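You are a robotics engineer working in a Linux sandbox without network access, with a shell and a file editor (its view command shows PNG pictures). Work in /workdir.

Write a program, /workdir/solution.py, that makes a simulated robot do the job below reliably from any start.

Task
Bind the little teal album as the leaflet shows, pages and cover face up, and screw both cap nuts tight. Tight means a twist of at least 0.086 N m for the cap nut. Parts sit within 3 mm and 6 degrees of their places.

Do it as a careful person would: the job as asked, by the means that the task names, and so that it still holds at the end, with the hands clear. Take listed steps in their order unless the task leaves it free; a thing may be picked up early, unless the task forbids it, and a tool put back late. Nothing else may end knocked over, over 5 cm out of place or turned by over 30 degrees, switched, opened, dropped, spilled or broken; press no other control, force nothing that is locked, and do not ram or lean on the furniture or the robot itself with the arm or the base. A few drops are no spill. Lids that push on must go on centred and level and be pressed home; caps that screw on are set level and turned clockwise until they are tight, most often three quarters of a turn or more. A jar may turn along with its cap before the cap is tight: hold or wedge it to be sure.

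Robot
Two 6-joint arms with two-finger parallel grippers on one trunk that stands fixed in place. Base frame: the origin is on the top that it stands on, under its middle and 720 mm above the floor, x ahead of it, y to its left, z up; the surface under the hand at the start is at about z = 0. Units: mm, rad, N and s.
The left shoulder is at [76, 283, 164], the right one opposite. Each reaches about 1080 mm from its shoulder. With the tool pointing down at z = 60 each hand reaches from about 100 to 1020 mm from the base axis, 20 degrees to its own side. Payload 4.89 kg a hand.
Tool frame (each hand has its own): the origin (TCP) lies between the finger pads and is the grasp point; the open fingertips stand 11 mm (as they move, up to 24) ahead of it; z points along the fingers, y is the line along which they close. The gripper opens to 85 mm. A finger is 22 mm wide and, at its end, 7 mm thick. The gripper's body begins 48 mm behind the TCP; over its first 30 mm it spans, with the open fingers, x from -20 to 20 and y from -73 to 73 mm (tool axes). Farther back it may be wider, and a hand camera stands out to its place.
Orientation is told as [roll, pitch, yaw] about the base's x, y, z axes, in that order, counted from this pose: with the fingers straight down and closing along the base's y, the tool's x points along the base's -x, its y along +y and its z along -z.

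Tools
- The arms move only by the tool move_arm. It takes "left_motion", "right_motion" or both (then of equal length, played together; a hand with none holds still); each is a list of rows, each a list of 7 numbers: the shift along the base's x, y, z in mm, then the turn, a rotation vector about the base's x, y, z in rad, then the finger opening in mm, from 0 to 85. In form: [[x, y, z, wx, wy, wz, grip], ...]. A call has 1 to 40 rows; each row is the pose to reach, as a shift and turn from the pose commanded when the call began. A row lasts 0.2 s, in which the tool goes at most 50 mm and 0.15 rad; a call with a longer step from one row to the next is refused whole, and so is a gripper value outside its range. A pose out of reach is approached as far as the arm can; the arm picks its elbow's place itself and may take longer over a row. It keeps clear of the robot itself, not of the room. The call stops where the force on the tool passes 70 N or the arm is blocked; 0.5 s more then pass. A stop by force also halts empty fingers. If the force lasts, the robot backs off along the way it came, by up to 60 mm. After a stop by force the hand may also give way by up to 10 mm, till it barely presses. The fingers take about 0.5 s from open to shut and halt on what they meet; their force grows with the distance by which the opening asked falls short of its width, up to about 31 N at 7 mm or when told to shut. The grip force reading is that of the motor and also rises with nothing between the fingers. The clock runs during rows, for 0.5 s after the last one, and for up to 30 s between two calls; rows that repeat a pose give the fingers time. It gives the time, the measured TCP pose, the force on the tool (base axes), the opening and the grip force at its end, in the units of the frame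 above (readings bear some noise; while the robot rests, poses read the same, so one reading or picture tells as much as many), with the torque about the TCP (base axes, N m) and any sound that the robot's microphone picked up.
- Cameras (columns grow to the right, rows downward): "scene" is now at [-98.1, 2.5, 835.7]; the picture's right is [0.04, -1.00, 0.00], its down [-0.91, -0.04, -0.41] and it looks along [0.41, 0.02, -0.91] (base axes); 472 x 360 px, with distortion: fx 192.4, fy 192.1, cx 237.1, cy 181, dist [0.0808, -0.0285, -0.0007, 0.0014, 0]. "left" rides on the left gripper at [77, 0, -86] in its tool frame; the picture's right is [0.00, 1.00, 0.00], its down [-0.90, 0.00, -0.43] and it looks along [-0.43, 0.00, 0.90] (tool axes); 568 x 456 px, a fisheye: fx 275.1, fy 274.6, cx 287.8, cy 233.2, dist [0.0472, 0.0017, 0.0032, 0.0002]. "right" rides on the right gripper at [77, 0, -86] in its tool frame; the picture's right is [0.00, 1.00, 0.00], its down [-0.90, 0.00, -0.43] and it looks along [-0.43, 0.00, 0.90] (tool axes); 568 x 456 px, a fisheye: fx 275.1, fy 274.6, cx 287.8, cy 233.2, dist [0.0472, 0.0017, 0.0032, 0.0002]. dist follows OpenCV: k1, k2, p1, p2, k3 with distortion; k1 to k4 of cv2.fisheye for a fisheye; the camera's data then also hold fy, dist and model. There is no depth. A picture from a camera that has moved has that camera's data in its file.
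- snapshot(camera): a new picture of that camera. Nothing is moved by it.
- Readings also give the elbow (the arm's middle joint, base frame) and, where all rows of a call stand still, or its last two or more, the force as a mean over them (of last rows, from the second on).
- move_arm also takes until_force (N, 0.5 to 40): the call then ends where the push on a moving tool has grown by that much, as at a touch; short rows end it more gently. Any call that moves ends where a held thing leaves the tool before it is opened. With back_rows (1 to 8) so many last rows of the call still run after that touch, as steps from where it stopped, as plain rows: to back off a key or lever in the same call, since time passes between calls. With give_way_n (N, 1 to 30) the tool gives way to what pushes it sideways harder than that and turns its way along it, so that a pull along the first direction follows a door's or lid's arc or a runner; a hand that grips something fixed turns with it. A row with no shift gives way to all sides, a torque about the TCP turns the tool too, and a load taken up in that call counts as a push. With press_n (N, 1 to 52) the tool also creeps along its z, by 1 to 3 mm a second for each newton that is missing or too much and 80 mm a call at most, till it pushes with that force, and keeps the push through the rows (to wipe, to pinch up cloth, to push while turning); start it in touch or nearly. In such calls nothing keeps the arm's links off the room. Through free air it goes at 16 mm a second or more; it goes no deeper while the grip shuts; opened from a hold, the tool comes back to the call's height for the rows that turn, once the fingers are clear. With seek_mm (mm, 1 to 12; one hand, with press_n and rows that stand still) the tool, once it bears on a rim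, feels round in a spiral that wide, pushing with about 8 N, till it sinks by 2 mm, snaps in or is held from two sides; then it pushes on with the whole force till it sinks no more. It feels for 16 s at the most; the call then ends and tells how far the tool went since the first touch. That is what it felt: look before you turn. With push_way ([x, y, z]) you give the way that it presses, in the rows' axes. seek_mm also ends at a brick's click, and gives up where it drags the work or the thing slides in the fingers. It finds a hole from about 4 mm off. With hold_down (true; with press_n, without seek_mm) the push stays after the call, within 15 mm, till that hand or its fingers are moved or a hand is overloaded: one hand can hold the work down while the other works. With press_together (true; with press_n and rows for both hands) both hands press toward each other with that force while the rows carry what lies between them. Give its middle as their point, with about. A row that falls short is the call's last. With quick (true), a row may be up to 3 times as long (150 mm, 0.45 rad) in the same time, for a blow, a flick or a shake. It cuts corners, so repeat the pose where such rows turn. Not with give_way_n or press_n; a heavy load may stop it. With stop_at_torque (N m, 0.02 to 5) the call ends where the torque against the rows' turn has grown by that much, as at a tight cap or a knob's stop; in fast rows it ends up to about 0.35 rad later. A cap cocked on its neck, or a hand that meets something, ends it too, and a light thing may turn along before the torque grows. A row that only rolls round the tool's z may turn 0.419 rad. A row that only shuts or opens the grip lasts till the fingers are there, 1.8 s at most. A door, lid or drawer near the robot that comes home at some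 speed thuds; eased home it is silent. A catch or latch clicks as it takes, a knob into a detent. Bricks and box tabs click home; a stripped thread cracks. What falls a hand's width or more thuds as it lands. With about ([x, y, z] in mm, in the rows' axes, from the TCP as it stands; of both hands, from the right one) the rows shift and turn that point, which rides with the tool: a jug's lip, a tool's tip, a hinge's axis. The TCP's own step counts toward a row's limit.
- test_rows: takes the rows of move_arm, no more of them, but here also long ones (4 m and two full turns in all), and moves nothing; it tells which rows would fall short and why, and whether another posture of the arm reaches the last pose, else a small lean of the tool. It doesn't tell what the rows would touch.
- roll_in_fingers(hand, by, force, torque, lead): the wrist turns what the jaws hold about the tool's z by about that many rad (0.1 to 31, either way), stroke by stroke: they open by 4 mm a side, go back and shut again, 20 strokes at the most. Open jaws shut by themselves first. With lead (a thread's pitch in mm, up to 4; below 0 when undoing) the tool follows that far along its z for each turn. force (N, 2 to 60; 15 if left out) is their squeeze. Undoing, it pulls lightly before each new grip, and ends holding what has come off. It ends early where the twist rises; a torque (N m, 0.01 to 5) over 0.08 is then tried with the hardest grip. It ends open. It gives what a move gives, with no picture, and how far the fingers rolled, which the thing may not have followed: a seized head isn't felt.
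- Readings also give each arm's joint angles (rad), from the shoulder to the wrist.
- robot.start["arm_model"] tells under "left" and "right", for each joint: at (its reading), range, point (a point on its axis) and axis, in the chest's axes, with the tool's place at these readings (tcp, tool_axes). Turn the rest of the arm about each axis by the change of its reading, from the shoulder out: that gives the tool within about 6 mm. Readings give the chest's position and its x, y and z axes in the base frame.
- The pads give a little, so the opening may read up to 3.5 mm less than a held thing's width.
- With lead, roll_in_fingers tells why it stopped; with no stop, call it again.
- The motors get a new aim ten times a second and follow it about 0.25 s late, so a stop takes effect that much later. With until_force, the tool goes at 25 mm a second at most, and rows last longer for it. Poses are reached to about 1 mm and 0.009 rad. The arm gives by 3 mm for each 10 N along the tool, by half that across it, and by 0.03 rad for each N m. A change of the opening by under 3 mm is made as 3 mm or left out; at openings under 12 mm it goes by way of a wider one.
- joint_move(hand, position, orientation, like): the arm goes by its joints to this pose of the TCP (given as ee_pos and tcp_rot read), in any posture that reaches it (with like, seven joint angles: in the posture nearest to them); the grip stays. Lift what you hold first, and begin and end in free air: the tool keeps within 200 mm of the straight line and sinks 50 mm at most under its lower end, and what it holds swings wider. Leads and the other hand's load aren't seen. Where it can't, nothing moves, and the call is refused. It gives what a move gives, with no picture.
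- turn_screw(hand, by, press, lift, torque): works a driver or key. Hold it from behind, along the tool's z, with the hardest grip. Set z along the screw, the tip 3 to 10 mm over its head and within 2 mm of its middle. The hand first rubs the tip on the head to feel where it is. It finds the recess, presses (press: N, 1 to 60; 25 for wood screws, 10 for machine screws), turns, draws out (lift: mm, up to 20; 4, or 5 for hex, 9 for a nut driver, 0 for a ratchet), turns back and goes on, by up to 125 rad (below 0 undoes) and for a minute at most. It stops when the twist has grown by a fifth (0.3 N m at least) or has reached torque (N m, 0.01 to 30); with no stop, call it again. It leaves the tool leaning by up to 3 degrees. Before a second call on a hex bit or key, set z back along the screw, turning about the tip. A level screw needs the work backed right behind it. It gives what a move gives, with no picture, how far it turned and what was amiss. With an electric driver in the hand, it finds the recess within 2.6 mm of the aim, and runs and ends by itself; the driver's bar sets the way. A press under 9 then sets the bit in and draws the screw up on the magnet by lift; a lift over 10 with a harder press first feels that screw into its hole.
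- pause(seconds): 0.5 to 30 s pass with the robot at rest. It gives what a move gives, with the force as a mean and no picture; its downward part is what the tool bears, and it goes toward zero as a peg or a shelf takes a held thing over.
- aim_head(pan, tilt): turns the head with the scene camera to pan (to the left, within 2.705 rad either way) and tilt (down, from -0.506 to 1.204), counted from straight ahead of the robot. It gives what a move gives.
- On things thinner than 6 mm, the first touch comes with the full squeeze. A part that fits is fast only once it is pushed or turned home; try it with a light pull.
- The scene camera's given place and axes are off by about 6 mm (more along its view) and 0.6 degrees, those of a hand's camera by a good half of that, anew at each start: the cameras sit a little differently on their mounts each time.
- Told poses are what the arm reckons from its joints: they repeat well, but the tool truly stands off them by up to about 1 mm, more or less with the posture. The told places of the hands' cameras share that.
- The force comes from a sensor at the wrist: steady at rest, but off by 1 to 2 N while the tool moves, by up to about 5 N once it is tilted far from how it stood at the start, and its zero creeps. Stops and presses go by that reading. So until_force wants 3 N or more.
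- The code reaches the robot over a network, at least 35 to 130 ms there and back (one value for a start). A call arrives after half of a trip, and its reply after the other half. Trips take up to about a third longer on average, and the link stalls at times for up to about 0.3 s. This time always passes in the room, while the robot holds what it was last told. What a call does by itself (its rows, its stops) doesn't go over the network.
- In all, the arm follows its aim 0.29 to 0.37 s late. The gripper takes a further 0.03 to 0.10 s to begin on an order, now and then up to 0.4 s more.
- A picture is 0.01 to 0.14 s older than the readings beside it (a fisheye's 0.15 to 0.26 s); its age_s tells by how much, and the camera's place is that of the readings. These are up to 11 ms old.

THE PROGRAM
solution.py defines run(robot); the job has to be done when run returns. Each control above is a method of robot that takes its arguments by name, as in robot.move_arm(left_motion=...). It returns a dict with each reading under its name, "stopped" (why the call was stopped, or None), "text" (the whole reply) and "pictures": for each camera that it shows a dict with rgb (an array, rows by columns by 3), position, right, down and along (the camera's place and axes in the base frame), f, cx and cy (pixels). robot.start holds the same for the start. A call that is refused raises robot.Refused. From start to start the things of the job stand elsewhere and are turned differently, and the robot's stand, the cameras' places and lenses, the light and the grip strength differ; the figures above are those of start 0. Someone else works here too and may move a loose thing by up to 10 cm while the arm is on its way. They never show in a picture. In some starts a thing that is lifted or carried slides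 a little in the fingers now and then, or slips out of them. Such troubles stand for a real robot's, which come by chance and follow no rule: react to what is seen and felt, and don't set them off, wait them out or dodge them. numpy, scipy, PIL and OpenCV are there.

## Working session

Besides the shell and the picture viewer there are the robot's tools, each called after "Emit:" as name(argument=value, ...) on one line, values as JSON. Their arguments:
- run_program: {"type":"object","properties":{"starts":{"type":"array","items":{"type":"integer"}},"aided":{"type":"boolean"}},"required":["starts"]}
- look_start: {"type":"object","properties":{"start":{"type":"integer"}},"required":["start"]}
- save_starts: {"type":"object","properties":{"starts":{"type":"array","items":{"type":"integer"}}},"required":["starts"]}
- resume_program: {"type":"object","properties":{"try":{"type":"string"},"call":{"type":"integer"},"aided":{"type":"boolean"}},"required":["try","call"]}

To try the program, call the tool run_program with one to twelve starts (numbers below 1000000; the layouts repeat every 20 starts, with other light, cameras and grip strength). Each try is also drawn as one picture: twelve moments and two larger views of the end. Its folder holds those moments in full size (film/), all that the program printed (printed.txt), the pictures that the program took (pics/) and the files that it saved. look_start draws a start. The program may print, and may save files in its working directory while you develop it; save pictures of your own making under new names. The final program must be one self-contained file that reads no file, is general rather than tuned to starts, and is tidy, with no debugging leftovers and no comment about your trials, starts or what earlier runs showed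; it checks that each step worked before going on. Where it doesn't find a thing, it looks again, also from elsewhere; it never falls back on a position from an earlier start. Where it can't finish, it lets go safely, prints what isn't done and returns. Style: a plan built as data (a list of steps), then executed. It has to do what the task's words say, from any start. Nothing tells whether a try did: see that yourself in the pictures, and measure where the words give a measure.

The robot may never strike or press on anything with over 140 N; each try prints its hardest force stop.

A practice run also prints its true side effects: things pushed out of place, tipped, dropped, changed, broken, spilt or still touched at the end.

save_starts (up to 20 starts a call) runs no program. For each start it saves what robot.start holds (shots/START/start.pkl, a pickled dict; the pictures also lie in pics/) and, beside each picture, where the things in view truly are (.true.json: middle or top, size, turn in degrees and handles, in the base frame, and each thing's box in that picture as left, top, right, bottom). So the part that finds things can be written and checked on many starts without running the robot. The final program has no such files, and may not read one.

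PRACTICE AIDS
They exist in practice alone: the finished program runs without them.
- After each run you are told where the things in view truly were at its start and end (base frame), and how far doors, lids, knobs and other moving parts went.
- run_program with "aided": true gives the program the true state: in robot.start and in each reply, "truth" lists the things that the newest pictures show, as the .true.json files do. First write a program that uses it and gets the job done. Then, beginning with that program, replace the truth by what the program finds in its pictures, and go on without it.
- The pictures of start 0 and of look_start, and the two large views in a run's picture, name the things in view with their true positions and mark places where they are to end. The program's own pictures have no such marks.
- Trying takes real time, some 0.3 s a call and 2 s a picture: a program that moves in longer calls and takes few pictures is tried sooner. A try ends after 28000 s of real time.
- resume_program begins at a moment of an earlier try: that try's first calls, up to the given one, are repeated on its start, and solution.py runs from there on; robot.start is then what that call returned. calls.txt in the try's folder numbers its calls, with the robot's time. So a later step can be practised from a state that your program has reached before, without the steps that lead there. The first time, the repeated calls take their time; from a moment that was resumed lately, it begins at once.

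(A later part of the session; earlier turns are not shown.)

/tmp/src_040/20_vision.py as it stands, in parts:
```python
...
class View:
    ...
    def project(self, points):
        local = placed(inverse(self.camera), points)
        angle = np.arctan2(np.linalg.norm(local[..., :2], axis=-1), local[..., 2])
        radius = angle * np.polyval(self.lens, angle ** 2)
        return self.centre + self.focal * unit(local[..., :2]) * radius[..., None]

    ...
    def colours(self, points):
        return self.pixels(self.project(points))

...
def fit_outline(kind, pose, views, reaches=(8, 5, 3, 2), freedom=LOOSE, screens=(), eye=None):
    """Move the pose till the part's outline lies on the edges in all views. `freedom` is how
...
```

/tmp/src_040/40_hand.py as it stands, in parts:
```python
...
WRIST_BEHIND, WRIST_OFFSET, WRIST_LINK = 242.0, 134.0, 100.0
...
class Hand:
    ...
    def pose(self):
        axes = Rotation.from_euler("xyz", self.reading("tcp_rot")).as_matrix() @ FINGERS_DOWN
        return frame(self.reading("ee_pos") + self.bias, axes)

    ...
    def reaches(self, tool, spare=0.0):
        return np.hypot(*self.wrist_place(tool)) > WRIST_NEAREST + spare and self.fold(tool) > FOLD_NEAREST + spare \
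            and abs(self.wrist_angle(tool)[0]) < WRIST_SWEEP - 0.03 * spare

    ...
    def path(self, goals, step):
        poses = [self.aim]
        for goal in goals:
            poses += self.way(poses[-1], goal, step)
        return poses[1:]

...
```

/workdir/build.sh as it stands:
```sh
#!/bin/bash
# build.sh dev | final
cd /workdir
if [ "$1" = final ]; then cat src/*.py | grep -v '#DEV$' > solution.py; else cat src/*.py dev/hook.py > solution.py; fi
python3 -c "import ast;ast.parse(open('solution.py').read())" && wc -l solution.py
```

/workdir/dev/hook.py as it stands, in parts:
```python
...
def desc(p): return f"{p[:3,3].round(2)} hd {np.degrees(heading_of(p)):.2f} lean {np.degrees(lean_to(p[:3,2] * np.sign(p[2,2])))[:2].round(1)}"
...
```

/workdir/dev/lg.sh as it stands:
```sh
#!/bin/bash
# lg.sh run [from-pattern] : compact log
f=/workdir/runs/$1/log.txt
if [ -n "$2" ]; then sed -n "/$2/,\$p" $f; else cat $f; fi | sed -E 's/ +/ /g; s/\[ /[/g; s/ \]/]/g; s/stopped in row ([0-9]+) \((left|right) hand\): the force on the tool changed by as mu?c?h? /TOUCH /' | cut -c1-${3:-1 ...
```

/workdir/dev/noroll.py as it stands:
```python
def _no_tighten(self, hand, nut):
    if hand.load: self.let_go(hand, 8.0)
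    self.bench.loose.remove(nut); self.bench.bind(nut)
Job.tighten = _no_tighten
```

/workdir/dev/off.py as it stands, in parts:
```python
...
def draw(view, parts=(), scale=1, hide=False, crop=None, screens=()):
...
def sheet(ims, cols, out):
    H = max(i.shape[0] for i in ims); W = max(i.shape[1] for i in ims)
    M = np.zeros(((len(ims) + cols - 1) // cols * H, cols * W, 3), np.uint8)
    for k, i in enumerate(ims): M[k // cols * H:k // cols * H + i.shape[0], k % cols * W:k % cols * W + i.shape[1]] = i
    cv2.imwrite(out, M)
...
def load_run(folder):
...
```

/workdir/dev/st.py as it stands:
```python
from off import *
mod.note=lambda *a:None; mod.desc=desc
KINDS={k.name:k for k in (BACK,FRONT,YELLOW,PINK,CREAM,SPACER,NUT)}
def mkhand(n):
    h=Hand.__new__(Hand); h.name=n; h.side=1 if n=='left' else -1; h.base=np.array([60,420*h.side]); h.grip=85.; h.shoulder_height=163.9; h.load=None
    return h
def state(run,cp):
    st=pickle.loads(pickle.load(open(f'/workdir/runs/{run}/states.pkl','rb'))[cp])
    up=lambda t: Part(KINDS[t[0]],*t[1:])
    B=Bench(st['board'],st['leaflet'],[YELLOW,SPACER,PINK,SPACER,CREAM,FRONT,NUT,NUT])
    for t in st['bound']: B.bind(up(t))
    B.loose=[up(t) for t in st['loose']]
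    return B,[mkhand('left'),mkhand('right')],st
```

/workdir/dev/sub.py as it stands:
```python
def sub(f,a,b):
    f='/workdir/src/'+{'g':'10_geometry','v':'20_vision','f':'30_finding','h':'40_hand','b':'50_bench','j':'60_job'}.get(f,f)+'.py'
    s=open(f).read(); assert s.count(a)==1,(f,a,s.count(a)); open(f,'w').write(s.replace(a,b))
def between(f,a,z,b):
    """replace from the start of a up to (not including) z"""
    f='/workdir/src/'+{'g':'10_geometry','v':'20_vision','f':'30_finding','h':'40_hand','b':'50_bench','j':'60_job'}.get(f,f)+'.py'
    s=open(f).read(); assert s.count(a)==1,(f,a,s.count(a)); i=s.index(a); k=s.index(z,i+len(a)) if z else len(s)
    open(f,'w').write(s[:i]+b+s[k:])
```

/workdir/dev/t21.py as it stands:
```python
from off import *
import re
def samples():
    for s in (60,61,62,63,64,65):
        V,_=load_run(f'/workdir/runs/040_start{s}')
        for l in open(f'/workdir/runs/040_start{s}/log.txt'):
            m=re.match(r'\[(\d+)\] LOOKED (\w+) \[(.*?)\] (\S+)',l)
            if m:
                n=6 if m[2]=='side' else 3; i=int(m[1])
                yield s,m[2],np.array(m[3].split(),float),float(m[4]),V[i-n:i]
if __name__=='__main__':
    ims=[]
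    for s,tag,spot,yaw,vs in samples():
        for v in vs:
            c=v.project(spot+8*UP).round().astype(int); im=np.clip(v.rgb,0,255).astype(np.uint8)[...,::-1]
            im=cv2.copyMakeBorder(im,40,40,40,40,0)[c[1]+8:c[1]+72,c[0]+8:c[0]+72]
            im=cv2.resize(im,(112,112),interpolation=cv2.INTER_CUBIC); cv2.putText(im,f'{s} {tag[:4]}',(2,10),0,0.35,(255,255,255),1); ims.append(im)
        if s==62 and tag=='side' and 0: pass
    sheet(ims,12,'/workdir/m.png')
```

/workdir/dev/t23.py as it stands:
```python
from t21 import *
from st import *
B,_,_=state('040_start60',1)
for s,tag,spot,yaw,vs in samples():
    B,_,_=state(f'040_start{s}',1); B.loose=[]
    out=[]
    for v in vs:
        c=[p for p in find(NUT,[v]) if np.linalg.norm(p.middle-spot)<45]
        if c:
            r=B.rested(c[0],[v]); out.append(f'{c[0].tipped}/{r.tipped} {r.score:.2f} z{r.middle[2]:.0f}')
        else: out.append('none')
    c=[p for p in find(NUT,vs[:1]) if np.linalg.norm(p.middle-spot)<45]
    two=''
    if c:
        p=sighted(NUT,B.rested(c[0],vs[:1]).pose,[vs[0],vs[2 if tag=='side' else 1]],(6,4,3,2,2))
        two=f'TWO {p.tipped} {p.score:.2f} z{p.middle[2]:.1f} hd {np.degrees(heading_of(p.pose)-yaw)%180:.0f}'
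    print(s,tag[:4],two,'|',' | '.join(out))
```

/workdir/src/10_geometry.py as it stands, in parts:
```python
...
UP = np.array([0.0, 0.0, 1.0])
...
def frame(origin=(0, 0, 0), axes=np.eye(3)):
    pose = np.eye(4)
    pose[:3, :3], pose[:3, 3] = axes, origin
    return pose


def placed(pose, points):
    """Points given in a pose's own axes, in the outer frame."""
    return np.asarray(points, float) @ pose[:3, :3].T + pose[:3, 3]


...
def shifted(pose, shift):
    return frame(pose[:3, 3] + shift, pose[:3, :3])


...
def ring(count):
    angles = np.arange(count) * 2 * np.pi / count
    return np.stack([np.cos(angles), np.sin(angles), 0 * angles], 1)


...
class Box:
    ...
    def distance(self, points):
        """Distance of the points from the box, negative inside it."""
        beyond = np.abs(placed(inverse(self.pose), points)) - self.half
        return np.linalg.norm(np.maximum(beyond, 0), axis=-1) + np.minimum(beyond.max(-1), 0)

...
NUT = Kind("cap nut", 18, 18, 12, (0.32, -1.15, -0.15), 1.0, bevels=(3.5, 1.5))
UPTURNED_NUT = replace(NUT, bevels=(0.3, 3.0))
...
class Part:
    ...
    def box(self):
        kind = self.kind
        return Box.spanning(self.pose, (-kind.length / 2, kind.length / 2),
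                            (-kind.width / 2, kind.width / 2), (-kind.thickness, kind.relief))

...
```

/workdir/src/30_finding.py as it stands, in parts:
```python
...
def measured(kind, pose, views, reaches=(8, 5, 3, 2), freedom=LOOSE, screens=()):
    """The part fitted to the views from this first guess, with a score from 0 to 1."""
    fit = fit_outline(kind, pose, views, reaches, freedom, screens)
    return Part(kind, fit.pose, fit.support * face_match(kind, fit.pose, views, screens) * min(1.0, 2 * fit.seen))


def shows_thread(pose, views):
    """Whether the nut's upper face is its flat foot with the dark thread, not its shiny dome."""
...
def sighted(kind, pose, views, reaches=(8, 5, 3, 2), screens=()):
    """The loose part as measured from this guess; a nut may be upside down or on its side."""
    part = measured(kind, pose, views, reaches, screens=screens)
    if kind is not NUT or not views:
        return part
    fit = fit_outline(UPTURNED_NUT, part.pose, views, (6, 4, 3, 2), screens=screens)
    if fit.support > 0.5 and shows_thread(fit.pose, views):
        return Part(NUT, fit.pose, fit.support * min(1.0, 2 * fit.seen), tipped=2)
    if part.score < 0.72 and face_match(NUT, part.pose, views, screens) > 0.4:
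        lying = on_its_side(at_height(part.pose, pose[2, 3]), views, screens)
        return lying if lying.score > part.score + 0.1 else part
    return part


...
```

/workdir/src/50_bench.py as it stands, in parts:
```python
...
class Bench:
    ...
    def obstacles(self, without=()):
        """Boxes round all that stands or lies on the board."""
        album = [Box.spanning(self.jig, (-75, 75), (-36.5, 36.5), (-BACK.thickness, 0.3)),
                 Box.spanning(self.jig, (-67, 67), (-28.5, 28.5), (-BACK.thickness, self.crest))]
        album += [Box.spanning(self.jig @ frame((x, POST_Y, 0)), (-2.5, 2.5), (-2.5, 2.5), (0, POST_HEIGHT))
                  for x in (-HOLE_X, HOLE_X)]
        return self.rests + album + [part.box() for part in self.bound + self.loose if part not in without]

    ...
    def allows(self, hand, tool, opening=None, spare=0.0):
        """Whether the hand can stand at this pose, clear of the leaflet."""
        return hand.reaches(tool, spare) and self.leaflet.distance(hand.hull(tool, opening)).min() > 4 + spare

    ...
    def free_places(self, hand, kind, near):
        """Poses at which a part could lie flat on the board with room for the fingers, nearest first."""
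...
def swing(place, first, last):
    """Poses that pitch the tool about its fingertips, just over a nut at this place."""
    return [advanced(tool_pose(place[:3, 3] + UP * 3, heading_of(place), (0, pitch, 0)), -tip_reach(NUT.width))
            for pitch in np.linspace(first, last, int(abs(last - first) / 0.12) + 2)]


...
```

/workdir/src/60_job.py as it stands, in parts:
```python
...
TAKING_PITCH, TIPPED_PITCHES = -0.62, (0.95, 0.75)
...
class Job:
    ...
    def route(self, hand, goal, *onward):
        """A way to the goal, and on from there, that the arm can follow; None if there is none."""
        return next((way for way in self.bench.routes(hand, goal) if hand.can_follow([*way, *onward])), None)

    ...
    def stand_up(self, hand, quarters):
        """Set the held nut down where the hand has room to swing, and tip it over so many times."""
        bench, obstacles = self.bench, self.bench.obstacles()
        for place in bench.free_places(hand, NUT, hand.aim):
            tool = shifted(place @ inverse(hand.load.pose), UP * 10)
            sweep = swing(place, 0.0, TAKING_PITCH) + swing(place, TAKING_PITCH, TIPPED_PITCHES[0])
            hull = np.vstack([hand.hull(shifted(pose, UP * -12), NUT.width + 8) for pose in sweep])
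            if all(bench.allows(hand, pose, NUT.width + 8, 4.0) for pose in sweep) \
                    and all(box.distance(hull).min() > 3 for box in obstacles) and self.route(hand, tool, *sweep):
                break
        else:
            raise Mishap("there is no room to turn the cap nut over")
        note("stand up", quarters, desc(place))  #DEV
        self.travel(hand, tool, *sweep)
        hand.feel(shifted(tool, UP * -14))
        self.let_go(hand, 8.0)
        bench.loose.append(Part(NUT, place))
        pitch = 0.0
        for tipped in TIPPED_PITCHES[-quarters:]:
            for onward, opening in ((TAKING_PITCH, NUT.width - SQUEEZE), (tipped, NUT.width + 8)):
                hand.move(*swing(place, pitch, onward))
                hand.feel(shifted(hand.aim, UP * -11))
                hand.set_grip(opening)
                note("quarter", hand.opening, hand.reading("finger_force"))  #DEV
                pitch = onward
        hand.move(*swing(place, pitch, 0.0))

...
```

```bash
cd /workdir && grep -h -E "blocke|held thing" runs/041_*/log.txt | cut -c1-420; dev/lg.sh 041_start64 | sed -n '/^\[20\]/,/^\[24\] MISHAP/p' | tail -8; cat > dev/t26.py <<'E'
from st import *
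ims=[]
for run,idx,spot in (('041_start62',(34,39,40,64),(326.5,-180,18.4)),('041_start64',(54,55,58,66),(400.5,-88.5,17.9)),('041_start64',(59,),(375.3,-43.8,17.9))):
    V,_=load_run('/workdir/runs/'+run)
    for i in idx:
        v=V[i-1]; pose=frame(spot)
        c=v.project(np.array(spot)-3*UP).round().astype(int); im=np.clip(v.rgb,0,255).astype(np.uint8)[...,::-1]
        part=measured(NUT,pose,[v]); fit=fit_outline(UPTURNED_NUT,part.pose,[v],(6,4,3,2)); fit2=fit_outline(UPTURNED_NUT,pose,[v],(6,4,3,2))
        print(run,i,round(part.score,2),part.middle,round(fit.support,2),fit.pose[:3,3],shows_thread(fit.pose,[v]),round(fit2.support,2),fit2.pose[:3,3],shows_thread(fit2.pose,[v]),shows_thread(pose,[v]),v.colours(placed(pose,6*ring(4)))[0])
        im=draw(v,[(UPTURNED_NUT,fit2.pose)],4)
        im=im[c[1]*4-140:c[1]*4+140,c[0]*4-140:c[0]*4+140]; ims.append(im)
sheet(ims,5,'/workdir/m.png')
E
cd dev; python3 t26.py
```

```text
[24] MISHAP the right hand was stopped: stopped in row 11 (right hand): the held thing left the tool; the commanded pose is now the measured one
[36] MISHAP the right hand was stopped: stopped in row 3 (right hand): the held thing left the tool; the commanded pose is now the measured one
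[20] MISHAP the right hand was stopped: stopped in row 11 (right hand): the arm was blocked (hand on something outside); the commanded pose is now the measured one
[28] MISHAP the right hand was stopped: stopped in row 22 (right hand): the held thing left the tool; the commanded pose is now the measured one
[24] MISHAP the right hand was stopped: stopped in row 13 (right hand): the arm was blocked (forearm on something outside); the commanded pose is now the measured one
[36] MISHAP the right hand was stopped: stopped in row 13 (right hand): the arm was blocked (forearm on something outside); the commanded pose is now the measured one
[22] inspect cap nut [222.23 -162.66 17.9] hd 0.00 lean [0. -0.] 0.93 
[22] grasp [222.23 -162.66 32.96] hd -150.00 lean [0. -0.] open 26.0 grounded False cost 0.0
[23] last look [221.88 -162.65 18.43] hd 0.00 lean [0. -0.] 0.81
[23] feel None [222.57 -163.01 37.2] hd -149.69 lean [-0.2 0.3] [-0.2, 0.0, 0.0]
[23] feel None [222.67 -162.71 33.2] hd -149.69 lean [-0.2 0.3] [0.1, 0.4, -0.1]
[23] gripped opening 17.6 force 18.4 [-0.1, 0.5, 0.3] short 0.24
[24] in hand [-0.17 0.13 -15.23] hd 0.00 lean [0. -0.3] 0.74 was [-0.09 0. -15.2] hd 0.00 lean [0. -0.3] opening 17.6
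[24] MISHAP the right hand was stopped: stopped in row 13 (right hand): the arm was blocked (forearm on something outside); the commanded pose is now the measured one
041_start62 34 0.0 [ 327.44 -177.3    12.28] 0.0 [ 329.19 -176.35    6.51] False 0.5 [ 328.85 -179.68   22.26] False True [255.   252.15 229.9 ]
041_start62 39 0.98 [ 326.65 -181.72   18.47] 0.93 [ 326.59 -181.39   16.58] True 0.93 [ 326.55 -181.13   17.1 ] True True [157.26 120.59  35.14]
041_start62 40 0.0 [ 327.56 -177.67   12.62] 0.0 [ 331.06 -175.5     7.95] False 0.43 [ 328.75 -179.17   21.22] False True [255.   245.57 222.81]
041_start62 64 0.15 [ 326.93 -180.07   21.87] 0.52 [ 327.82 -179.84   24.97] False 0.52 [ 328.89 -179.61   22.46] False True [254.5  242.   219.65]
041_start64 54 0.49 [403.45 -86.75  17.83] 0.57 [403.56 -86.71  15.13] True 0.93 [401.07 -88.15  18.51] True True [209.49 189.12  96.03]
041_start64 55 0.32 [404.59 -85.87  17.19] 0.57 [405.5  -85.24  12.76] True 0.86 [400.79 -88.41  19.35] True True [241.66 239.06 145.4 ]
041_start64 58 0.0 [400.38 -88.55  22.16] 0.57 [402.56 -88.54  20.13] False 0.62 [404.05 -88.55  17.28] False True [224.66 227.15 178.68]
041_start64 66 0.29 [404.31 -85.53  17.1 ] 0.5 [405.24 -84.97  12.68] True 0.88 [400.5  -88.2   19.44] True True [242.03 240.39 147.85]
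041_start64 59 0.36 [379.39 -41.44  17.19] 0.52 [380.34 -40.96  12.86] True 0.93 [375.68 -43.74  19.23] True True [226.69 214.51 121.78]
```

View /workdir/m.png

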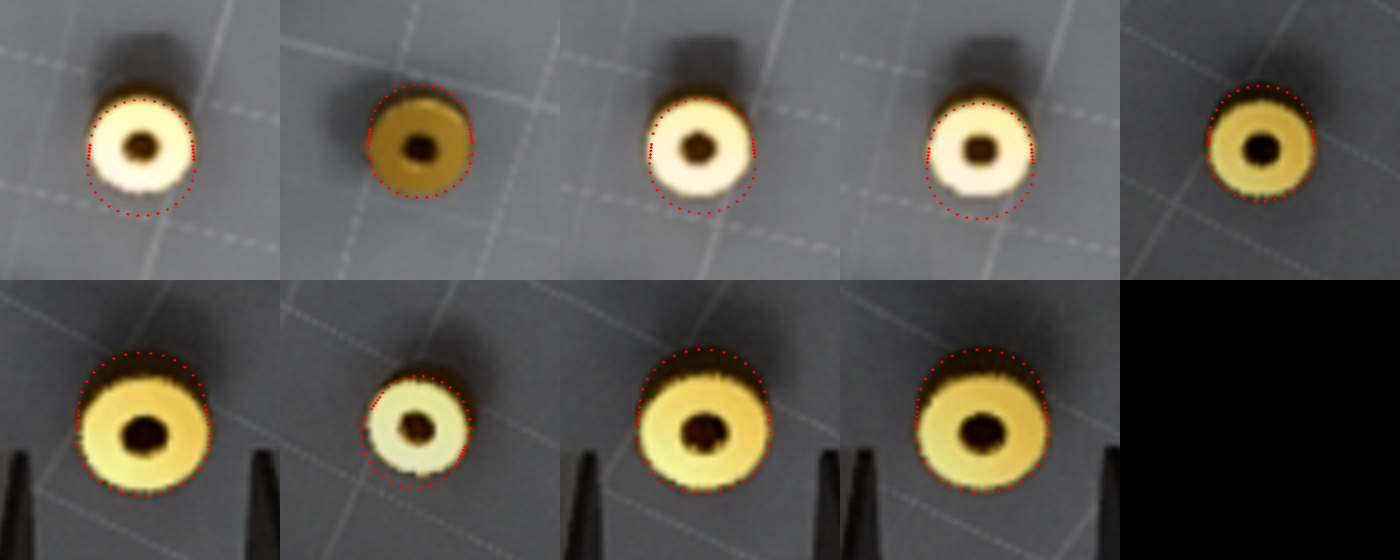

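```bash
cd /workdir && python3 - <<'E'
import sys; sys.path.insert(0,'dev')
from sub import *
sub('f','''    fit = fit_outline(UPTURNED_NUT, part.pose, views, (6, 4, 3, 2), screens=screens)
    if fit.support > 0.5 and shows_thread(fit.pose, views):
        return Part(NUT, fit.pose, fit.support * min(1.0, 2 * fit.seen), tipped=2)
''','''    fit = fit_outline(UPTURNED_NUT, pose, views, reaches, screens=screens)
    if fit.support > 0.6 and shows_thread(fit.pose, views):
        return Part(NUT, fit.pose, fit.support * min(1.0, 2 * fit.seen), tipped=2)
    if part.score < 0.6 and shows_thread(pose, views):
        return Part(NUT, pose, 0.4, tipped=2)    # glare on the flat foot may hide its outline
''')
sub('j','''            if all(bench.allows(hand, pose, NUT.width + 8, 4.0) for pose in sweep) \\
''','''            wrists = np.array([placed(pose, UP * -WRIST_BEHIND) for pose in sweep])
            if all(hand.reaches(pose, 4.0) for pose in sweep) and bench.leaflet.distance(wrists).min() > 200 \\
''')
sub('j','''all(box.distance(hull).min() > 3 for box in obstacles) and self.route(hand, tool, *sweep):''','''all(box.distance(hull).min() > 3 for box in obstacles) and self.route(hand, tool, *sweep):''')
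sub('j','''        bench, obstacles = self.bench, self.bench.obstacles()
''','''        bench, obstacles = self.bench, [self.bench.leaflet, *self.bench.obstacles()]
''')
E
cd dev; python3 t23.py | awk '{print}' | cut -c1-150 | head -40 & python3 - <<'E'
from st import *
for run,idx,spot in (('041_start62',(34,39,40,64),(326.5,-180,18.4)),('041_start64',(54,55,58,66),(400.5,-88.5,17.9)),('041_start64',(59,),(375.3,-43.8,17.9))):
    V,_=load_run('/workdir/runs/'+run)
    print([(p.tipped,round(p.score,2),round(np.linalg.norm(p.middle-spot),1)) for p in (sighted(NUT,frame(spot),[V[i-1]]) for i in idx)])
# places for the swing
for run in ('041_start62','041_start64','041_start60','041_start61'):
    B,H,_=state(run,1)
    for h in H:
        n=0;first=None
        for place in B.free_places(h,NUT,frame((330,60*h.side,0))):
            sweep=swing(place,0,TAKING_PITCH)+swing(place,TAKING_PITCH,0.95)
            hull=np.vstack([h.hull(shifted(p,UP*-12),26.) for p in sweep]); wr=np.array([placed(p,UP*-242) for p in sweep])
            if all(h.reaches(p,4) for p in sweep) and B.leaflet.distance(wr).min()>200 and all(b.distance(hull).min()>3 for b in [B.leaflet]+B.obstacles()):
                n+=1; first=first or desc(place)
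                if n>=30: break
        print(run,h.name,n,first)
E
wait
```

```text
[(2, 0.4, np.float64(0.0)), (2, 0.9, np.float64(1.7)), (2, 0.4, np.float64(0.0)), (2, 0.4, np.float64(0.0))]
[(2, 0.4, np.float64(0.0)), (2, 0.4, np.float64(0.0)), (2, 0.4, np.float64(0.0)), (2, 0.4, np.float64(0.0))]
[(2, 0.4, np.float64(0.0))]
041_start62 left 30 [325.21 115.51  18.4 ] hd -90.00 lean [0. 0.]
041_start62 right 30 [ 325.19 -184.49   18.4 ] hd 90.00 lean [0. 0.]
041_start64 left 0 None
041_start64 right 30 [249.65  74.83  17.91] hd -89.89 lean [0. 0.]
041_start60 left 30 [ 214.69 -135.33   18.3 ] hd -90.01 lean [0. 0.]
041_start60 right 28 [289.73 104.66  18.3 ] hd 89.99 lean [0. 0.]
041_start61 left 21 [250.07  55.83  18.1 ] hd -90.07 lean [0. 0.]
041_start61 right 30 [250.07  55.83  18.1 ] hd -90.07 lean [0. 0.]
60 side TWO 2 0.81 z19.7 hd 42 | 2/2 1.00 z18 | 2/2 1.00 z18 | 2/2 0.90 z18 | 2/2 0.88 z18 | 2/2 0.79 z18 | 2/2 1.00 z18
60 uptu TWO 2 0.81 z19.1 hd 42 | 2/2 0.93 z18 | 2/2 0.86 z18 | 2/2 1.00 z18
60 upri TWO 2 0.83 z19.9 hd 42 | 2/2 0.86 z18 | 2/2 0.93 z18 | 2/2 0.95 z18
60 side TWO 2 0.79 z21.0 hd 78 | 2/2 0.90 z18 | 2/2 0.88 z18 | none | 2/2 0.74 z18 | none | 2/2 0.98 z18
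60 uptu TWO 2 0.64 z20.9 hd 78 | 2/2 0.90 z18 | none | 2/2 0.93 z18
60 upri TWO 2 0.76 z21.0 hd 78 | 2/2 0.90 z18 | none | 2/2 1.00 z18
61 side TWO 2 0.69 z20.5 hd 78 | 2/2 0.86 z18 | 2/2 0.95 z18 | none | 2/2 0.83 z18 | 2/2 0.98 z18 | 2/2 1.00 z18
61 uptu TWO 2 0.69 z21.2 hd 78 | 2/2 0.88 z18 | none | 2/2 1.00 z18
61 upri TWO 2 0.73 z21.3 hd 78 | 2/2 0.83 z18 | none | 2/2 1.00 z18
61 side TWO 0 0.92 z18.1 hd 91 | 0/0 1.00 z18 | 0/0 0.86 z18 | 0/0 0.90 z18 | 0/0 0.98 z18 | 0/0 0.83 z18 | 0/0 0.88 z18
61 uptu TWO 1 0.62 z18.9 hd 1 | 1/1 0.95 z18 | 1/1 0.48 z18 | 1/1 0.89 z18
61 upri TWO 1 0.66 z18.6 hd 1 | 1/1 0.93 z18 | 1/1 0.75 z18 | 1/1 0.76 z18
62 side TWO 1 0.70 z18.4 hd 0 | 1/1 0.98 z18 | 1/1 0.93 z18 | 1/1 0.66 z18 | 1/1 0.80 z18 | 1/1 0.65 z18 | 1/1 0.88 z18
62 uptu TWO 2 0.75 z21.5 hd 113 | 2/2 0.93 z18 | 2/2 0.90 z18 | 2/2 1.00 z18
63 side TWO 1 0.69 z19.1 hd 1 | 1/1 0.88 z18 | 1/1 0.79 z18 | 1/1 0.72 z18 | 1/1 0.83 z18 | 1/1 0.79 z18 | 1/1 0.71 z18
63 uptu TWO 2 0.83 z20.4 hd 114 | 2/2 0.93 z18 | 2/2 0.95 z18 | 2/2 1.00 z18
63 upri TWO 0 0.89 z19.3 hd 114 | 0/0 0.95 z18 | 0/0 0.83 z18 | 0/0 0.93 z18
63 side TWO 2 0.74 z20.1 hd 90 | 2/2 0.86 z18 | 2/2 0.90 z18 | none | 2/2 0.86 z18 | 2/2 0.90 z18 | 2/2 1.00 z18
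63 uptu TWO 2 0.67 z19.2 hd 90 | 2/2 0.81 z18 | none | 2/2 1.00 z18
63 upri TWO 2 0.71 z20.5 hd 90 | 2/2 0.86 z18 | none | 2/2 1.00 z18
64 side TWO 2 0.74 z20.8 hd 91 | 2/2 0.93 z18 | 2/2 0.90 z18 | 2/2 0.83 z18 | 2/2 0.86 z18 | 0/0 0.61 z18 | 2/2 1.00 z18
64 uptu TWO 2 0.68 z21.0 hd 91 | 2/2 0.88 z18 | none | 2/2 1.00 z18
64 upri TWO 2 0.70 z20.6 hd 91 | 2/2 0.88 z18 | 1/1 0.67 z18 | 2/2 1.00 z18
64 side TWO 2 0.89 z20.1 hd 100 | 2/2 0.81 z18 | 2/2 0.95 z18 | 2/2 0.95 z18 | 2/2 1.00 z18 | none | 2/2 1.00 z18
64 uptu TWO 2 0.92 z20.0 hd 100 | 2/2 0.95 z18 | 2/2 1.00 z18 | none
64 upri TWO 2 0.92 z19.5 hd 100 | 2/2 0.90 z18 | 2/2 1.00 z18 | 2/2 1.00 z18
65 side TWO 2 0.73 z20.0 hd 92 | 2/2 0.76 z18 | 2/2 0.76 z18 | 2/2 0.95 z18 | 2/2 0.86 z18 | 2/2 0.93 z18 | 2/2 1.00 z18
65 uptu TWO 2 0.75 z21.2 hd 92 | 2/2 0.81 z18 | 2/2 0.90 z18 | 2/2 1.00 z18
65 upri TWO 2 0.68 z19.7 hd 92 | 2/2 0.81 z18 | 2/2 0.95 z18 | 2/2 0.98 z18
65 side TWO 1 0.65 z18.5 hd 175 | 1/1 0.76 z18 | 1/1 0.79 z18 | 1/1 0.69 z18 | 1/1 0.93 z18 | 1/1 0.69 z18 | 1/1 0.79 z18
65 uptu TWO 2 0.77 z20.9 hd 62 | 2/2 0.93 z18 | 2/2 0.95 z18 | 2/2 1.00 z18
65 upri TWO 0 0.87 z19.0 hd 62 | 0/0 0.90 z18 | 0/0 0.76 z18 | 0/0 1.00 z18
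```

```bash
cd /workdir && rm -rf runs/00* runs/01* runs/02* 2>/dev/null; ./build.sh dev && cat dev/noroll.py dev/drop.py >> solution.py; free -m
```

```text
1922 solution.py
               total        used        free      shared  buff/cache   available
Mem:            3984         368        3315          13         538        3616
Swap:              0           0           0
```

Emit:
run_program(starts=[70,73,74,75,76,77,78,79], aided=true)

```text
start 70: the program ran to its end; ended at 989 s after 680 calls; force stops 0; side effects: none; picture: runs/042_start70/film.png
truly, at the start (base frame, mm): yellow album page middle [340.0, -255.0, 9.0], turned 53.0 degrees; spacer strip middle [210.0, 41.0, 7.0], turned 5.0 degrees; pink album page middle [461.0, 312.0, 8.0], turned 23.0 degrees; spacer strip middle [399.0, -451.0, 17.0], turned -166.0 degrees; cream album page middle [395.0, 105.0, 17.0], turned -91.0 degrees; front cover middle [290.0, -395.0, 18.0], turned -88.0 degrees; cap nut middle [213.0, -165.0, 9.0], turned 152.0 degrees; cap nut middle [397.0, -501.0, 12.0], turned 139.0 degrees; quilt square middle [818.0, -382.0, 160.0], its own corners [[973.0, -210.0, 160.0], [669.0, -227.0, 163.0], [674.0, -534.0, 161.0], [977.0, -518.0, 167.0]], 100% lying open; album leaflet middle [570.0, -65.0, 133.0], turned -90.0 degrees; ironing board middle [820.0, -350.0, -281.0], turned -90.0 degrees; iron heat dial middle [820.0, 45.0, 238.0], turned to 0.0 degrees (shut 0.0, open 270.0); iron middle [820.0, 60.0, 235.0], turned -90.0 degrees; album project board middle [340.0, -65.0, 8.0], turned -90.0 degrees; back cover middle [300.0, -65.0, 20.0], turned -90.0 degrees
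truly, at the end (base frame, mm): yellow album page middle [300.0, -65.0, 11.0], turned -90.0 degrees; pink album page middle [301.0, -64.0, 16.0], turned -89.0 degrees; cream album page middle [301.0, -64.0, 20.0], turned -90.0 degrees; front cover middle [300.0, -65.0, 23.0], turned -90.0 degrees; cap nut middle [320.0, -105.0, 35.0], turned -67.0 degrees; cap nut middle [320.0, -25.0, 35.0], turned -145.0 degrees; album leaflet middle [570.0, -65.0, 133.0], turned -90.0 degrees
truly, parts that move: iron heat dial turns from 0 (shut) to 270 (open) degrees: 0 at the start, 0 to 0 on the way, 0 at the end
The album is bound.

start 73: the program ran to its end; ended at 1322 s after 859 calls; force stops 0; side effects: none; picture: runs/042_start73/film.png
truly, at the start (base frame, mm): yellow album page middle [375.0, -196.0, 17.0], turned -162.0 degrees; spacer strip middle [375.0, 297.0, 15.0], turned 81.0 degrees; pink album page middle [208.0, 149.0, 8.0], turned 45.0 degrees; spacer strip middle [433.0, -435.0, 8.0], turned 89.0 degrees; cream album page middle [403.0, 27.0, 15.0], turned 113.0 degrees; front cover middle [290.0, -395.0, 18.0], turned -88.0 degrees; cap nut middle [223.0, -46.0, 12.0], turned 52.0 degrees; cap nut middle [226.0, -299.0, 12.0], turned 55.0 degrees; quilt square middle [818.0, -382.0, 160.0], its own corners [[973.0, -210.0, 160.0], [669.0, -228.0, 163.0], [674.0, -534.0, 161.0], [977.0, -518.0, 167.0]], 100% lying open; album leaflet middle [570.0, -65.0, 133.0], turned -90.0 degrees; ironing board middle [820.0, -350.0, -281.0], turned -90.0 degrees; iron heat dial middle [820.0, 45.0, 238.0], turned to 0.0 degrees (shut 0.0, open 270.0); iron middle [820.0, 60.0, 235.0], turned -90.0 degrees; album project board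 middle [340.0, -65.0, 8.0], turned -90.0 degrees
truly, at the end (base frame, mm): yellow album page middle [300.0, -65.0, 11.0], turned -90.0 degrees; pink album page middle [300.0, -66.0, 16.0], turned -90.0 degrees; front cover middle [300.0, -65.0, 23.0], turned -90.0 degrees; cap nut middle [250.0, 55.0, 12.0], turned -172.0 degrees; cap nut middle [226.0, -299.0, 12.0], turned 55.0 degrees; album leaflet middle [570.0, -65.0, 133.0], turned -90.0 degrees
truly, parts that move: iron heat dial turns from 0 (shut) to 270 (open) degrees: 0 at the start, 0 to 0 on the way, 0 at the end
Stopped: the cap nut had to be stood level first. Not done: screw the first cap nut tight; screw the second cap nut tight

start 74: the program ran to its end; ended at 868 s after 620 calls; force stops 0; side effects: none; picture: runs/042_start74/film.png
truly, at the start (base frame, mm): yellow album page middle [386.0, -287.0, 19.0], turned -93.0 degrees; spacer strip middle [394.0, 194.0, 18.0], turned 127.0 degrees; pink album page middle [393.0, 373.0, 9.0], turned 23.0 degrees; spacer strip middle [240.0, -237.0, 8.0], turned 2.0 degrees; cream album page middle [395.0, -6.0, 13.0], turned 67.0 degrees; front cover middle [290.0, -395.0, 18.0], turned -88.0 degrees; cap nut middle [222.0, -78.0, 12.0], turned 135.0 degrees; cap nut middle [466.0, -460.0, 9.0], turned -56.0 degrees; album leaflet middle [570.0, -65.0, 133.0], turned -90.0 degrees; iron heat dial middle [820.0, 45.0, 238.0], turned to 0.0 degrees (shut 0.0, open 270.0); iron middle [820.0, 60.0, 235.0], turned -90.0 degrees; album project board middle [340.0, -65.0, 8.0], turned -90.0 degrees; quilt square middle [818.0, -382.0, 160.0], its own corners [[973.0, -210.0, 160.0], [669.0, -227.0, 163.0], [674.0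, -534.0, 161.0], [977.0, -518.0, 167.0]], 100% lying open; back cover middle [300.0, -65.0, 20.0], turned -90.0 degrees; ironing board middle [820.0, -350.0, -281.0], turned -90.0 degrees
truly, at the end (base frame, mm): yellow album page middle [299.0, -65.0, 11.0], turned -90.0 degrees; pink album page middle [300.0, -65.0, 16.0], turned -90.0 degrees; front cover middle [299.0, -65.0, 23.0], turned -90.0 degrees; cap nut middle [319.0, -25.0, 35.0], turned 17.0 degrees; cap nut middle [320.0, -105.0, 35.0], turned -69.0 degrees; album leaflet middle [570.0, -65.0, 133.0], turned -90.0 degrees
truly, parts that move: iron heat dial turns from 0 (shut) to 270 (open) degrees: 0 at the start, 0 to 0 on the way, 0 at the end
The album is bound.

start 75: the program ran to its end; ended at 1123 s after 740 calls; force stops 0; side effects: none; picture: runs/042_start75/film.png
truly, at the start (base frame, mm): yellow album page middle [374.0, -158.0, 15.0], turned -39.0 degrees; spacer strip middle [291.0, 205.0, 18.0], turned 64.0 degrees; pink album page middle [418.0, 349.0, 14.0], turned -180.0 degrees; spacer strip middle [215.0, -249.0, 12.0], turned 134.0 degrees; cream album page middle [378.0, 183.0, 15.0], turned 32.0 degrees; front cover middle [290.0, -345.0, 18.0], turned -88.0 degrees; cap nut middle [247.0, -134.0, 12.0], turned -79.0 degrees; cap nut middle [246.0, 1.0, 12.0], turned -134.0 degrees; iron heat dial middle [820.0, 95.0, 238.0], turned to 0.0 degrees (shut 0.0, open 270.0); iron middle [820.0, 110.0, 235.0], turned -90.0 degrees; album leaflet middle [570.0, -15.0, 133.0], turned -90.0 degrees; quilt square middle [818.0, -332.0, 160.0], its own corners [[973.0, -160.0, 160.0], [669.0, -177.0, 163.0], [674.0, -484.0, 161.0], [977.0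, -468.0, 167.0]], 100% lying open; ironing board middle [820.0, -300.0, -281.0], turned -90.0 degrees; album project board middle [340.0, -15.0, 8.0], turned -90.0 degrees; back cover middle [300.0, -15.0, 20.0], turned -90.0 degrees
truly, at the end (base frame, mm): yellow album page middle [299.0, -15.0, 11.0], turned -90.0 degrees; pink album page middle [300.0, -15.0, 16.0], turned -89.0 degrees; front cover middle [299.0, -15.0, 23.0], turned -90.0 degrees; cap nut middle [320.0, 25.0, 35.0], turned 167.0 degrees; cap nut middle [320.0, -55.0, 35.0], turned 77.0 degrees
truly, parts that move: iron heat dial turns from 0 (shut) to 270 (open) degrees: 0 at the start, 0 to 0 on the way, 0 at the end
The album is bound.

start 76: the program ran to its end; ended at 805 s after 533 calls; force stops 0; side effects: none; picture: runs/042_start76/film.png
truly, at the start (base frame, mm): yellow album page middle [347.0, -206.0, 16.0], turned 91.0 degrees; spacer strip middle [284.0, 141.0, 8.0], turned -76.0 degrees; pink album page middle [385.0, 389.0, 14.0], turned 128.0 degrees; spacer strip middle [411.0, -418.0, 7.0], turned 8.0 degrees; cream album page middle [345.0, 155.0, 17.0], turned -91.0 degrees; front cover middle [240.0, -345.0, 18.0], turned -88.0 degrees; cap nut middle [310.0, -303.0, 12.0], turned 173.0 degrees; cap nut middle [302.0, -345.0, 12.0], turned 111.0 degrees; iron heat dial middle [770.0, 95.0, 238.0], turned to 0.0 degrees (shut 0.0, open 270.0); iron middle [770.0, 110.0, 235.0], turned -90.0 degrees; album leaflet middle [529.0, 57.0, 133.0], turned -90.0 degrees; quilt square middle [768.0, -332.0, 160.0], its own corners [[923.0, -160.0, 160.0], [619.0, -178.0, 163.0], [624.0, -484.0, 161.0], [927.0, -468.0, 167.0]], 100%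 lying open; ironing board middle [770.0, -300.0, -281.0], turned -90.0 degrees; album project board middle [290.0, -15.0, 8.0], turned -90.0 degrees; back cover middle [250.0, -15.0, 20.0], turned -90.0 degrees
truly, at the end (base frame, mm): yellow album page middle [249.0, -15.0, 11.0], turned -90.0 degrees; pink album page middle [249.0, -16.0, 16.0], turned -91.0 degrees; front cover middle [249.0, -16.0, 23.0], turned -90.0 degrees; cap nut middle [269.0, 25.0, 35.0], turned -126.0 degrees; cap nut middle [269.0, -55.0, 35.0], turned 58.0 degrees; quilt square middle [768.0, -332.0, 160.0], its own corners [[923.0, -160.0, 160.0], [619.0, -178.0, 163.0], [624.0, -484.0, 161.0], [927.0, -468.0, 167.0]], 100% lying open; album leaflet middle [529.0, 57.0, 133.0], turned -90.0 degrees
truly, parts that move: iron heat dial turns from 0 (shut) to 270 (open) degrees: 0 at the start, 0 to 0 on the way, 0 at the end
The album is bound.

start 77: the program ran to its end; ended at 843 s after 582 calls; force stops 0; side effects: none; picture: runs/042_start77/film.png
truly, at the start (base frame, mm): yellow album page middle [362.0, -238.0, 14.0], turned -29.0 degrees; spacer strip middle [409.0, 178.0, 8.0], turned 4.0 degrees; pink album page middle [426.0, 256.0, 15.0], turned 28.0 degrees; spacer strip middle [326.0, -436.0, 19.0], turned -118.0 degrees; cream album page middle [343.0, 91.0, 12.0], turned 63.0 degrees; front cover middle [290.0, -395.0, 18.0], turned -88.0 degrees; cap nut middle [228.0, 26.0, 12.0], turned -76.0 degrees; cap nut middle [213.0, -139.0, 9.0], turned -54.0 degrees; album leaflet middle [570.0, -65.0, 133.0], turned -90.0 degrees; iron heat dial middle [820.0, 45.0, 238.0], turned to 0.0 degrees (shut 0.0, open 270.0); iron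 middle [820.0, 60.0, 235.0], turned -90.0 degrees; album project board middle [340.0, -65.0, 8.0], turned -90.0 degrees; quilt square middle [818.0, -382.0, 160.0], its own corners [[973.0, -210.0, 160.0], [669.0, -228.0, 163.0], [674.0, -534.0, 161.0], [977.0, -518.0, 167.0]], 100% lying open; back cover middle [300.0, -65.0, 20.0], turned -90.0 degrees; ironing board middle [820.0, -350.0, -281.0], turned -90.0 degrees
truly, at the end (base frame, mm): yellow album page middle [300.0, -66.0, 11.0], turned -90.0 degrees; pink album page middle [300.0, -66.0, 16.0], turned -90.0 degrees; front cover middle [300.0, -66.0, 23.0], turned -90.0 degrees; cap nut middle [320.0, -26.0, 35.0], turned -129.0 degrees; cap nut middle [320.0, -106.0, 35.0], turned -63.0 degrees; album leaflet middle [570.0, -65.0, 133.0], turned -90.0 degrees
truly, parts that move: iron heat dial turns from 0 (shut) to 270 (open) degrees: 0 at the start, 0 to 0 on the way, 0 at the end
The album is bound.

start 78: the program ran to its end; ended at 791 s after 540 calls; force stops 0; side effects: none; picture: runs/042_start78/film.png
truly, at the start (base frame, mm): yellow album page middle [380.0, -216.0, 16.0], turned 48.0 degrees; spacer strip middle [251.0, 177.0, 12.0], turned -16.0 degrees; pink album page middle [468.0, 238.0, 8.0], turned 111.0 degrees; spacer strip middle [332.0, -360.0, 18.0], turned 144.0 degrees; cream album page middle [421.0, 76.0, 15.0], turned -94.0 degrees; front cover middle [290.0, -395.0, 18.0], turned -88.0 degrees; cap nut middle [324.0, 61.0, 12.0], turned -175.0 degrees; cap nut middle [245.0, -242.0, 12.0], turned -67.0 degrees; album leaflet middle [570.0, -65.0, 133.0], turned -90.0 degrees; album project board middle [340.0, -65.0, 8.0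], turned -90.0 degrees; iron heat dial middle [820.0, 45.0, 238.0], turned to 0.0 degrees (shut 0.0, open 270.0); iron middle [820.0, 60.0, 235.0], turned -90.0 degrees; quilt square middle [818.0, -382.0, 160.0], its own corners [[973.0, -210.0, 160.0], [669.0, -227.0, 163.0], [674.0, -534.0, 161.0], [977.0, -518.0, 167.0]], 100% lying open; back cover middle [300.0, -65.0, 20.0], turned -90.0 degrees; ironing board middle [820.0, -350.0, -281.0], turned -90.0 degrees
truly, at the end (base frame, mm): yellow album page middle [299.0, -65.0, 11.0], turned -90.0 degrees; pink album page middle [300.0, -66.0, 16.0], turned -91.0 degrees; front cover middle [299.0, -66.0, 23.0], turned -91.0 degrees; cap nut middle [320.0, -26.0, 35.0], turned 169.0 degrees; cap nut middle [319.0, -106.0, 35.0], turned -43.0 degrees; album leaflet middle [570.0, -65.0, 133.0], turned -90.0 degrees
truly, parts that move: iron heat dial turns from 0 (shut) to 270 (open) degrees: 0 at the start, 0 to 0 on the way, 0 at the end
The album is bound.

start 79: the program ran to its end; ended at 675 s after 447 calls; force stops 0; side effects: none; picture: runs/042_start79/film.png
truly, at the start (base frame, mm): yellow album page middle [404.0, -160.0, 16.0], turned -105.0 degrees; spacer strip middle [304.0, 158.0, 13.0], turned -116.0 degrees; pink album page middle [393.0, 299.0, 16.0], turned 102.0 degrees; spacer strip middle [444.0, -366.0, 8.0], turned -176.0 degrees; cream album page middle [374.0, 55.0, 17.0], turned 92.0 degrees; front cover middle [290.0, -395.0, 18.0], turned -88.0 degrees; cap nut middle [316.0, -196.0, 12.0], turned 135.0 degrees; cap nut middle [213.0, -267.0, 9.0], turned -146.0 degrees; quilt square middle [818.0, -382.0, 160.0], its own corners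 [[973.0, -210.0, 160.0], [669.0, -228.0, 163.0], [674.0, -534.0, 161.0], [977.0, -518.0, 167.0]], 100% lying open; album leaflet middle [570.0, -65.0, 133.0], turned -90.0 degrees; ironing board middle [820.0, -350.0, -281.0], turned -90.0 degrees; iron heat dial middle [820.0, 45.0, 238.0], turned to 0.0 degrees (shut 0.0, open 270.0); iron middle [820.0, 60.0, 235.0], turned -90.0 degrees; album project board middle [340.0, -65.0, 8.0], turned -90.0 degrees; back cover middle [300.0, -65.0, 20.0], turned -90.0 degrees
truly, at the end (base frame, mm): yellow album page middle [300.0, -65.0, 12.0], turned -90.0 degrees; spacer strip middle [305.0, 158.0, 13.0], turned -116.0 degrees; pink album page middle [409.0, 77.0, 19.0], turned -146.0 degrees; spacer strip middle [321.0, -65.0, 13.0], turned -90.0 degrees; cream album page middle [402.0, 69.0, 16.0], turned 98.0 degrees; front cover middle [290.0, -395.0, 18.0], turned -88.0 degrees; cap nut middle [316.0, -196.0, 12.0], turned 135.0 degrees; cap nut middle [213.0, -267.0, 9.0], turned -146.0 degrees; album leaflet middle [571.0, -66.0, 133.0], turned -90.0 degrees
truly, parts that move: iron heat dial turns from 0 (shut) to 270 (open) degrees: 0 at the start, 0 to 0 on the way, 0 at the end
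Stopped: the left hand was stopped: stopped in row 4 (left hand): the held thing left the tool; the commanded pose is now the measured one. Not done: thread the pink page onto the posts; thread the spacer strip onto the posts; thread the cream page onto the posts; thread the front cover onto the posts; screw the first cap nut tight; screw the second cap nut tight
```

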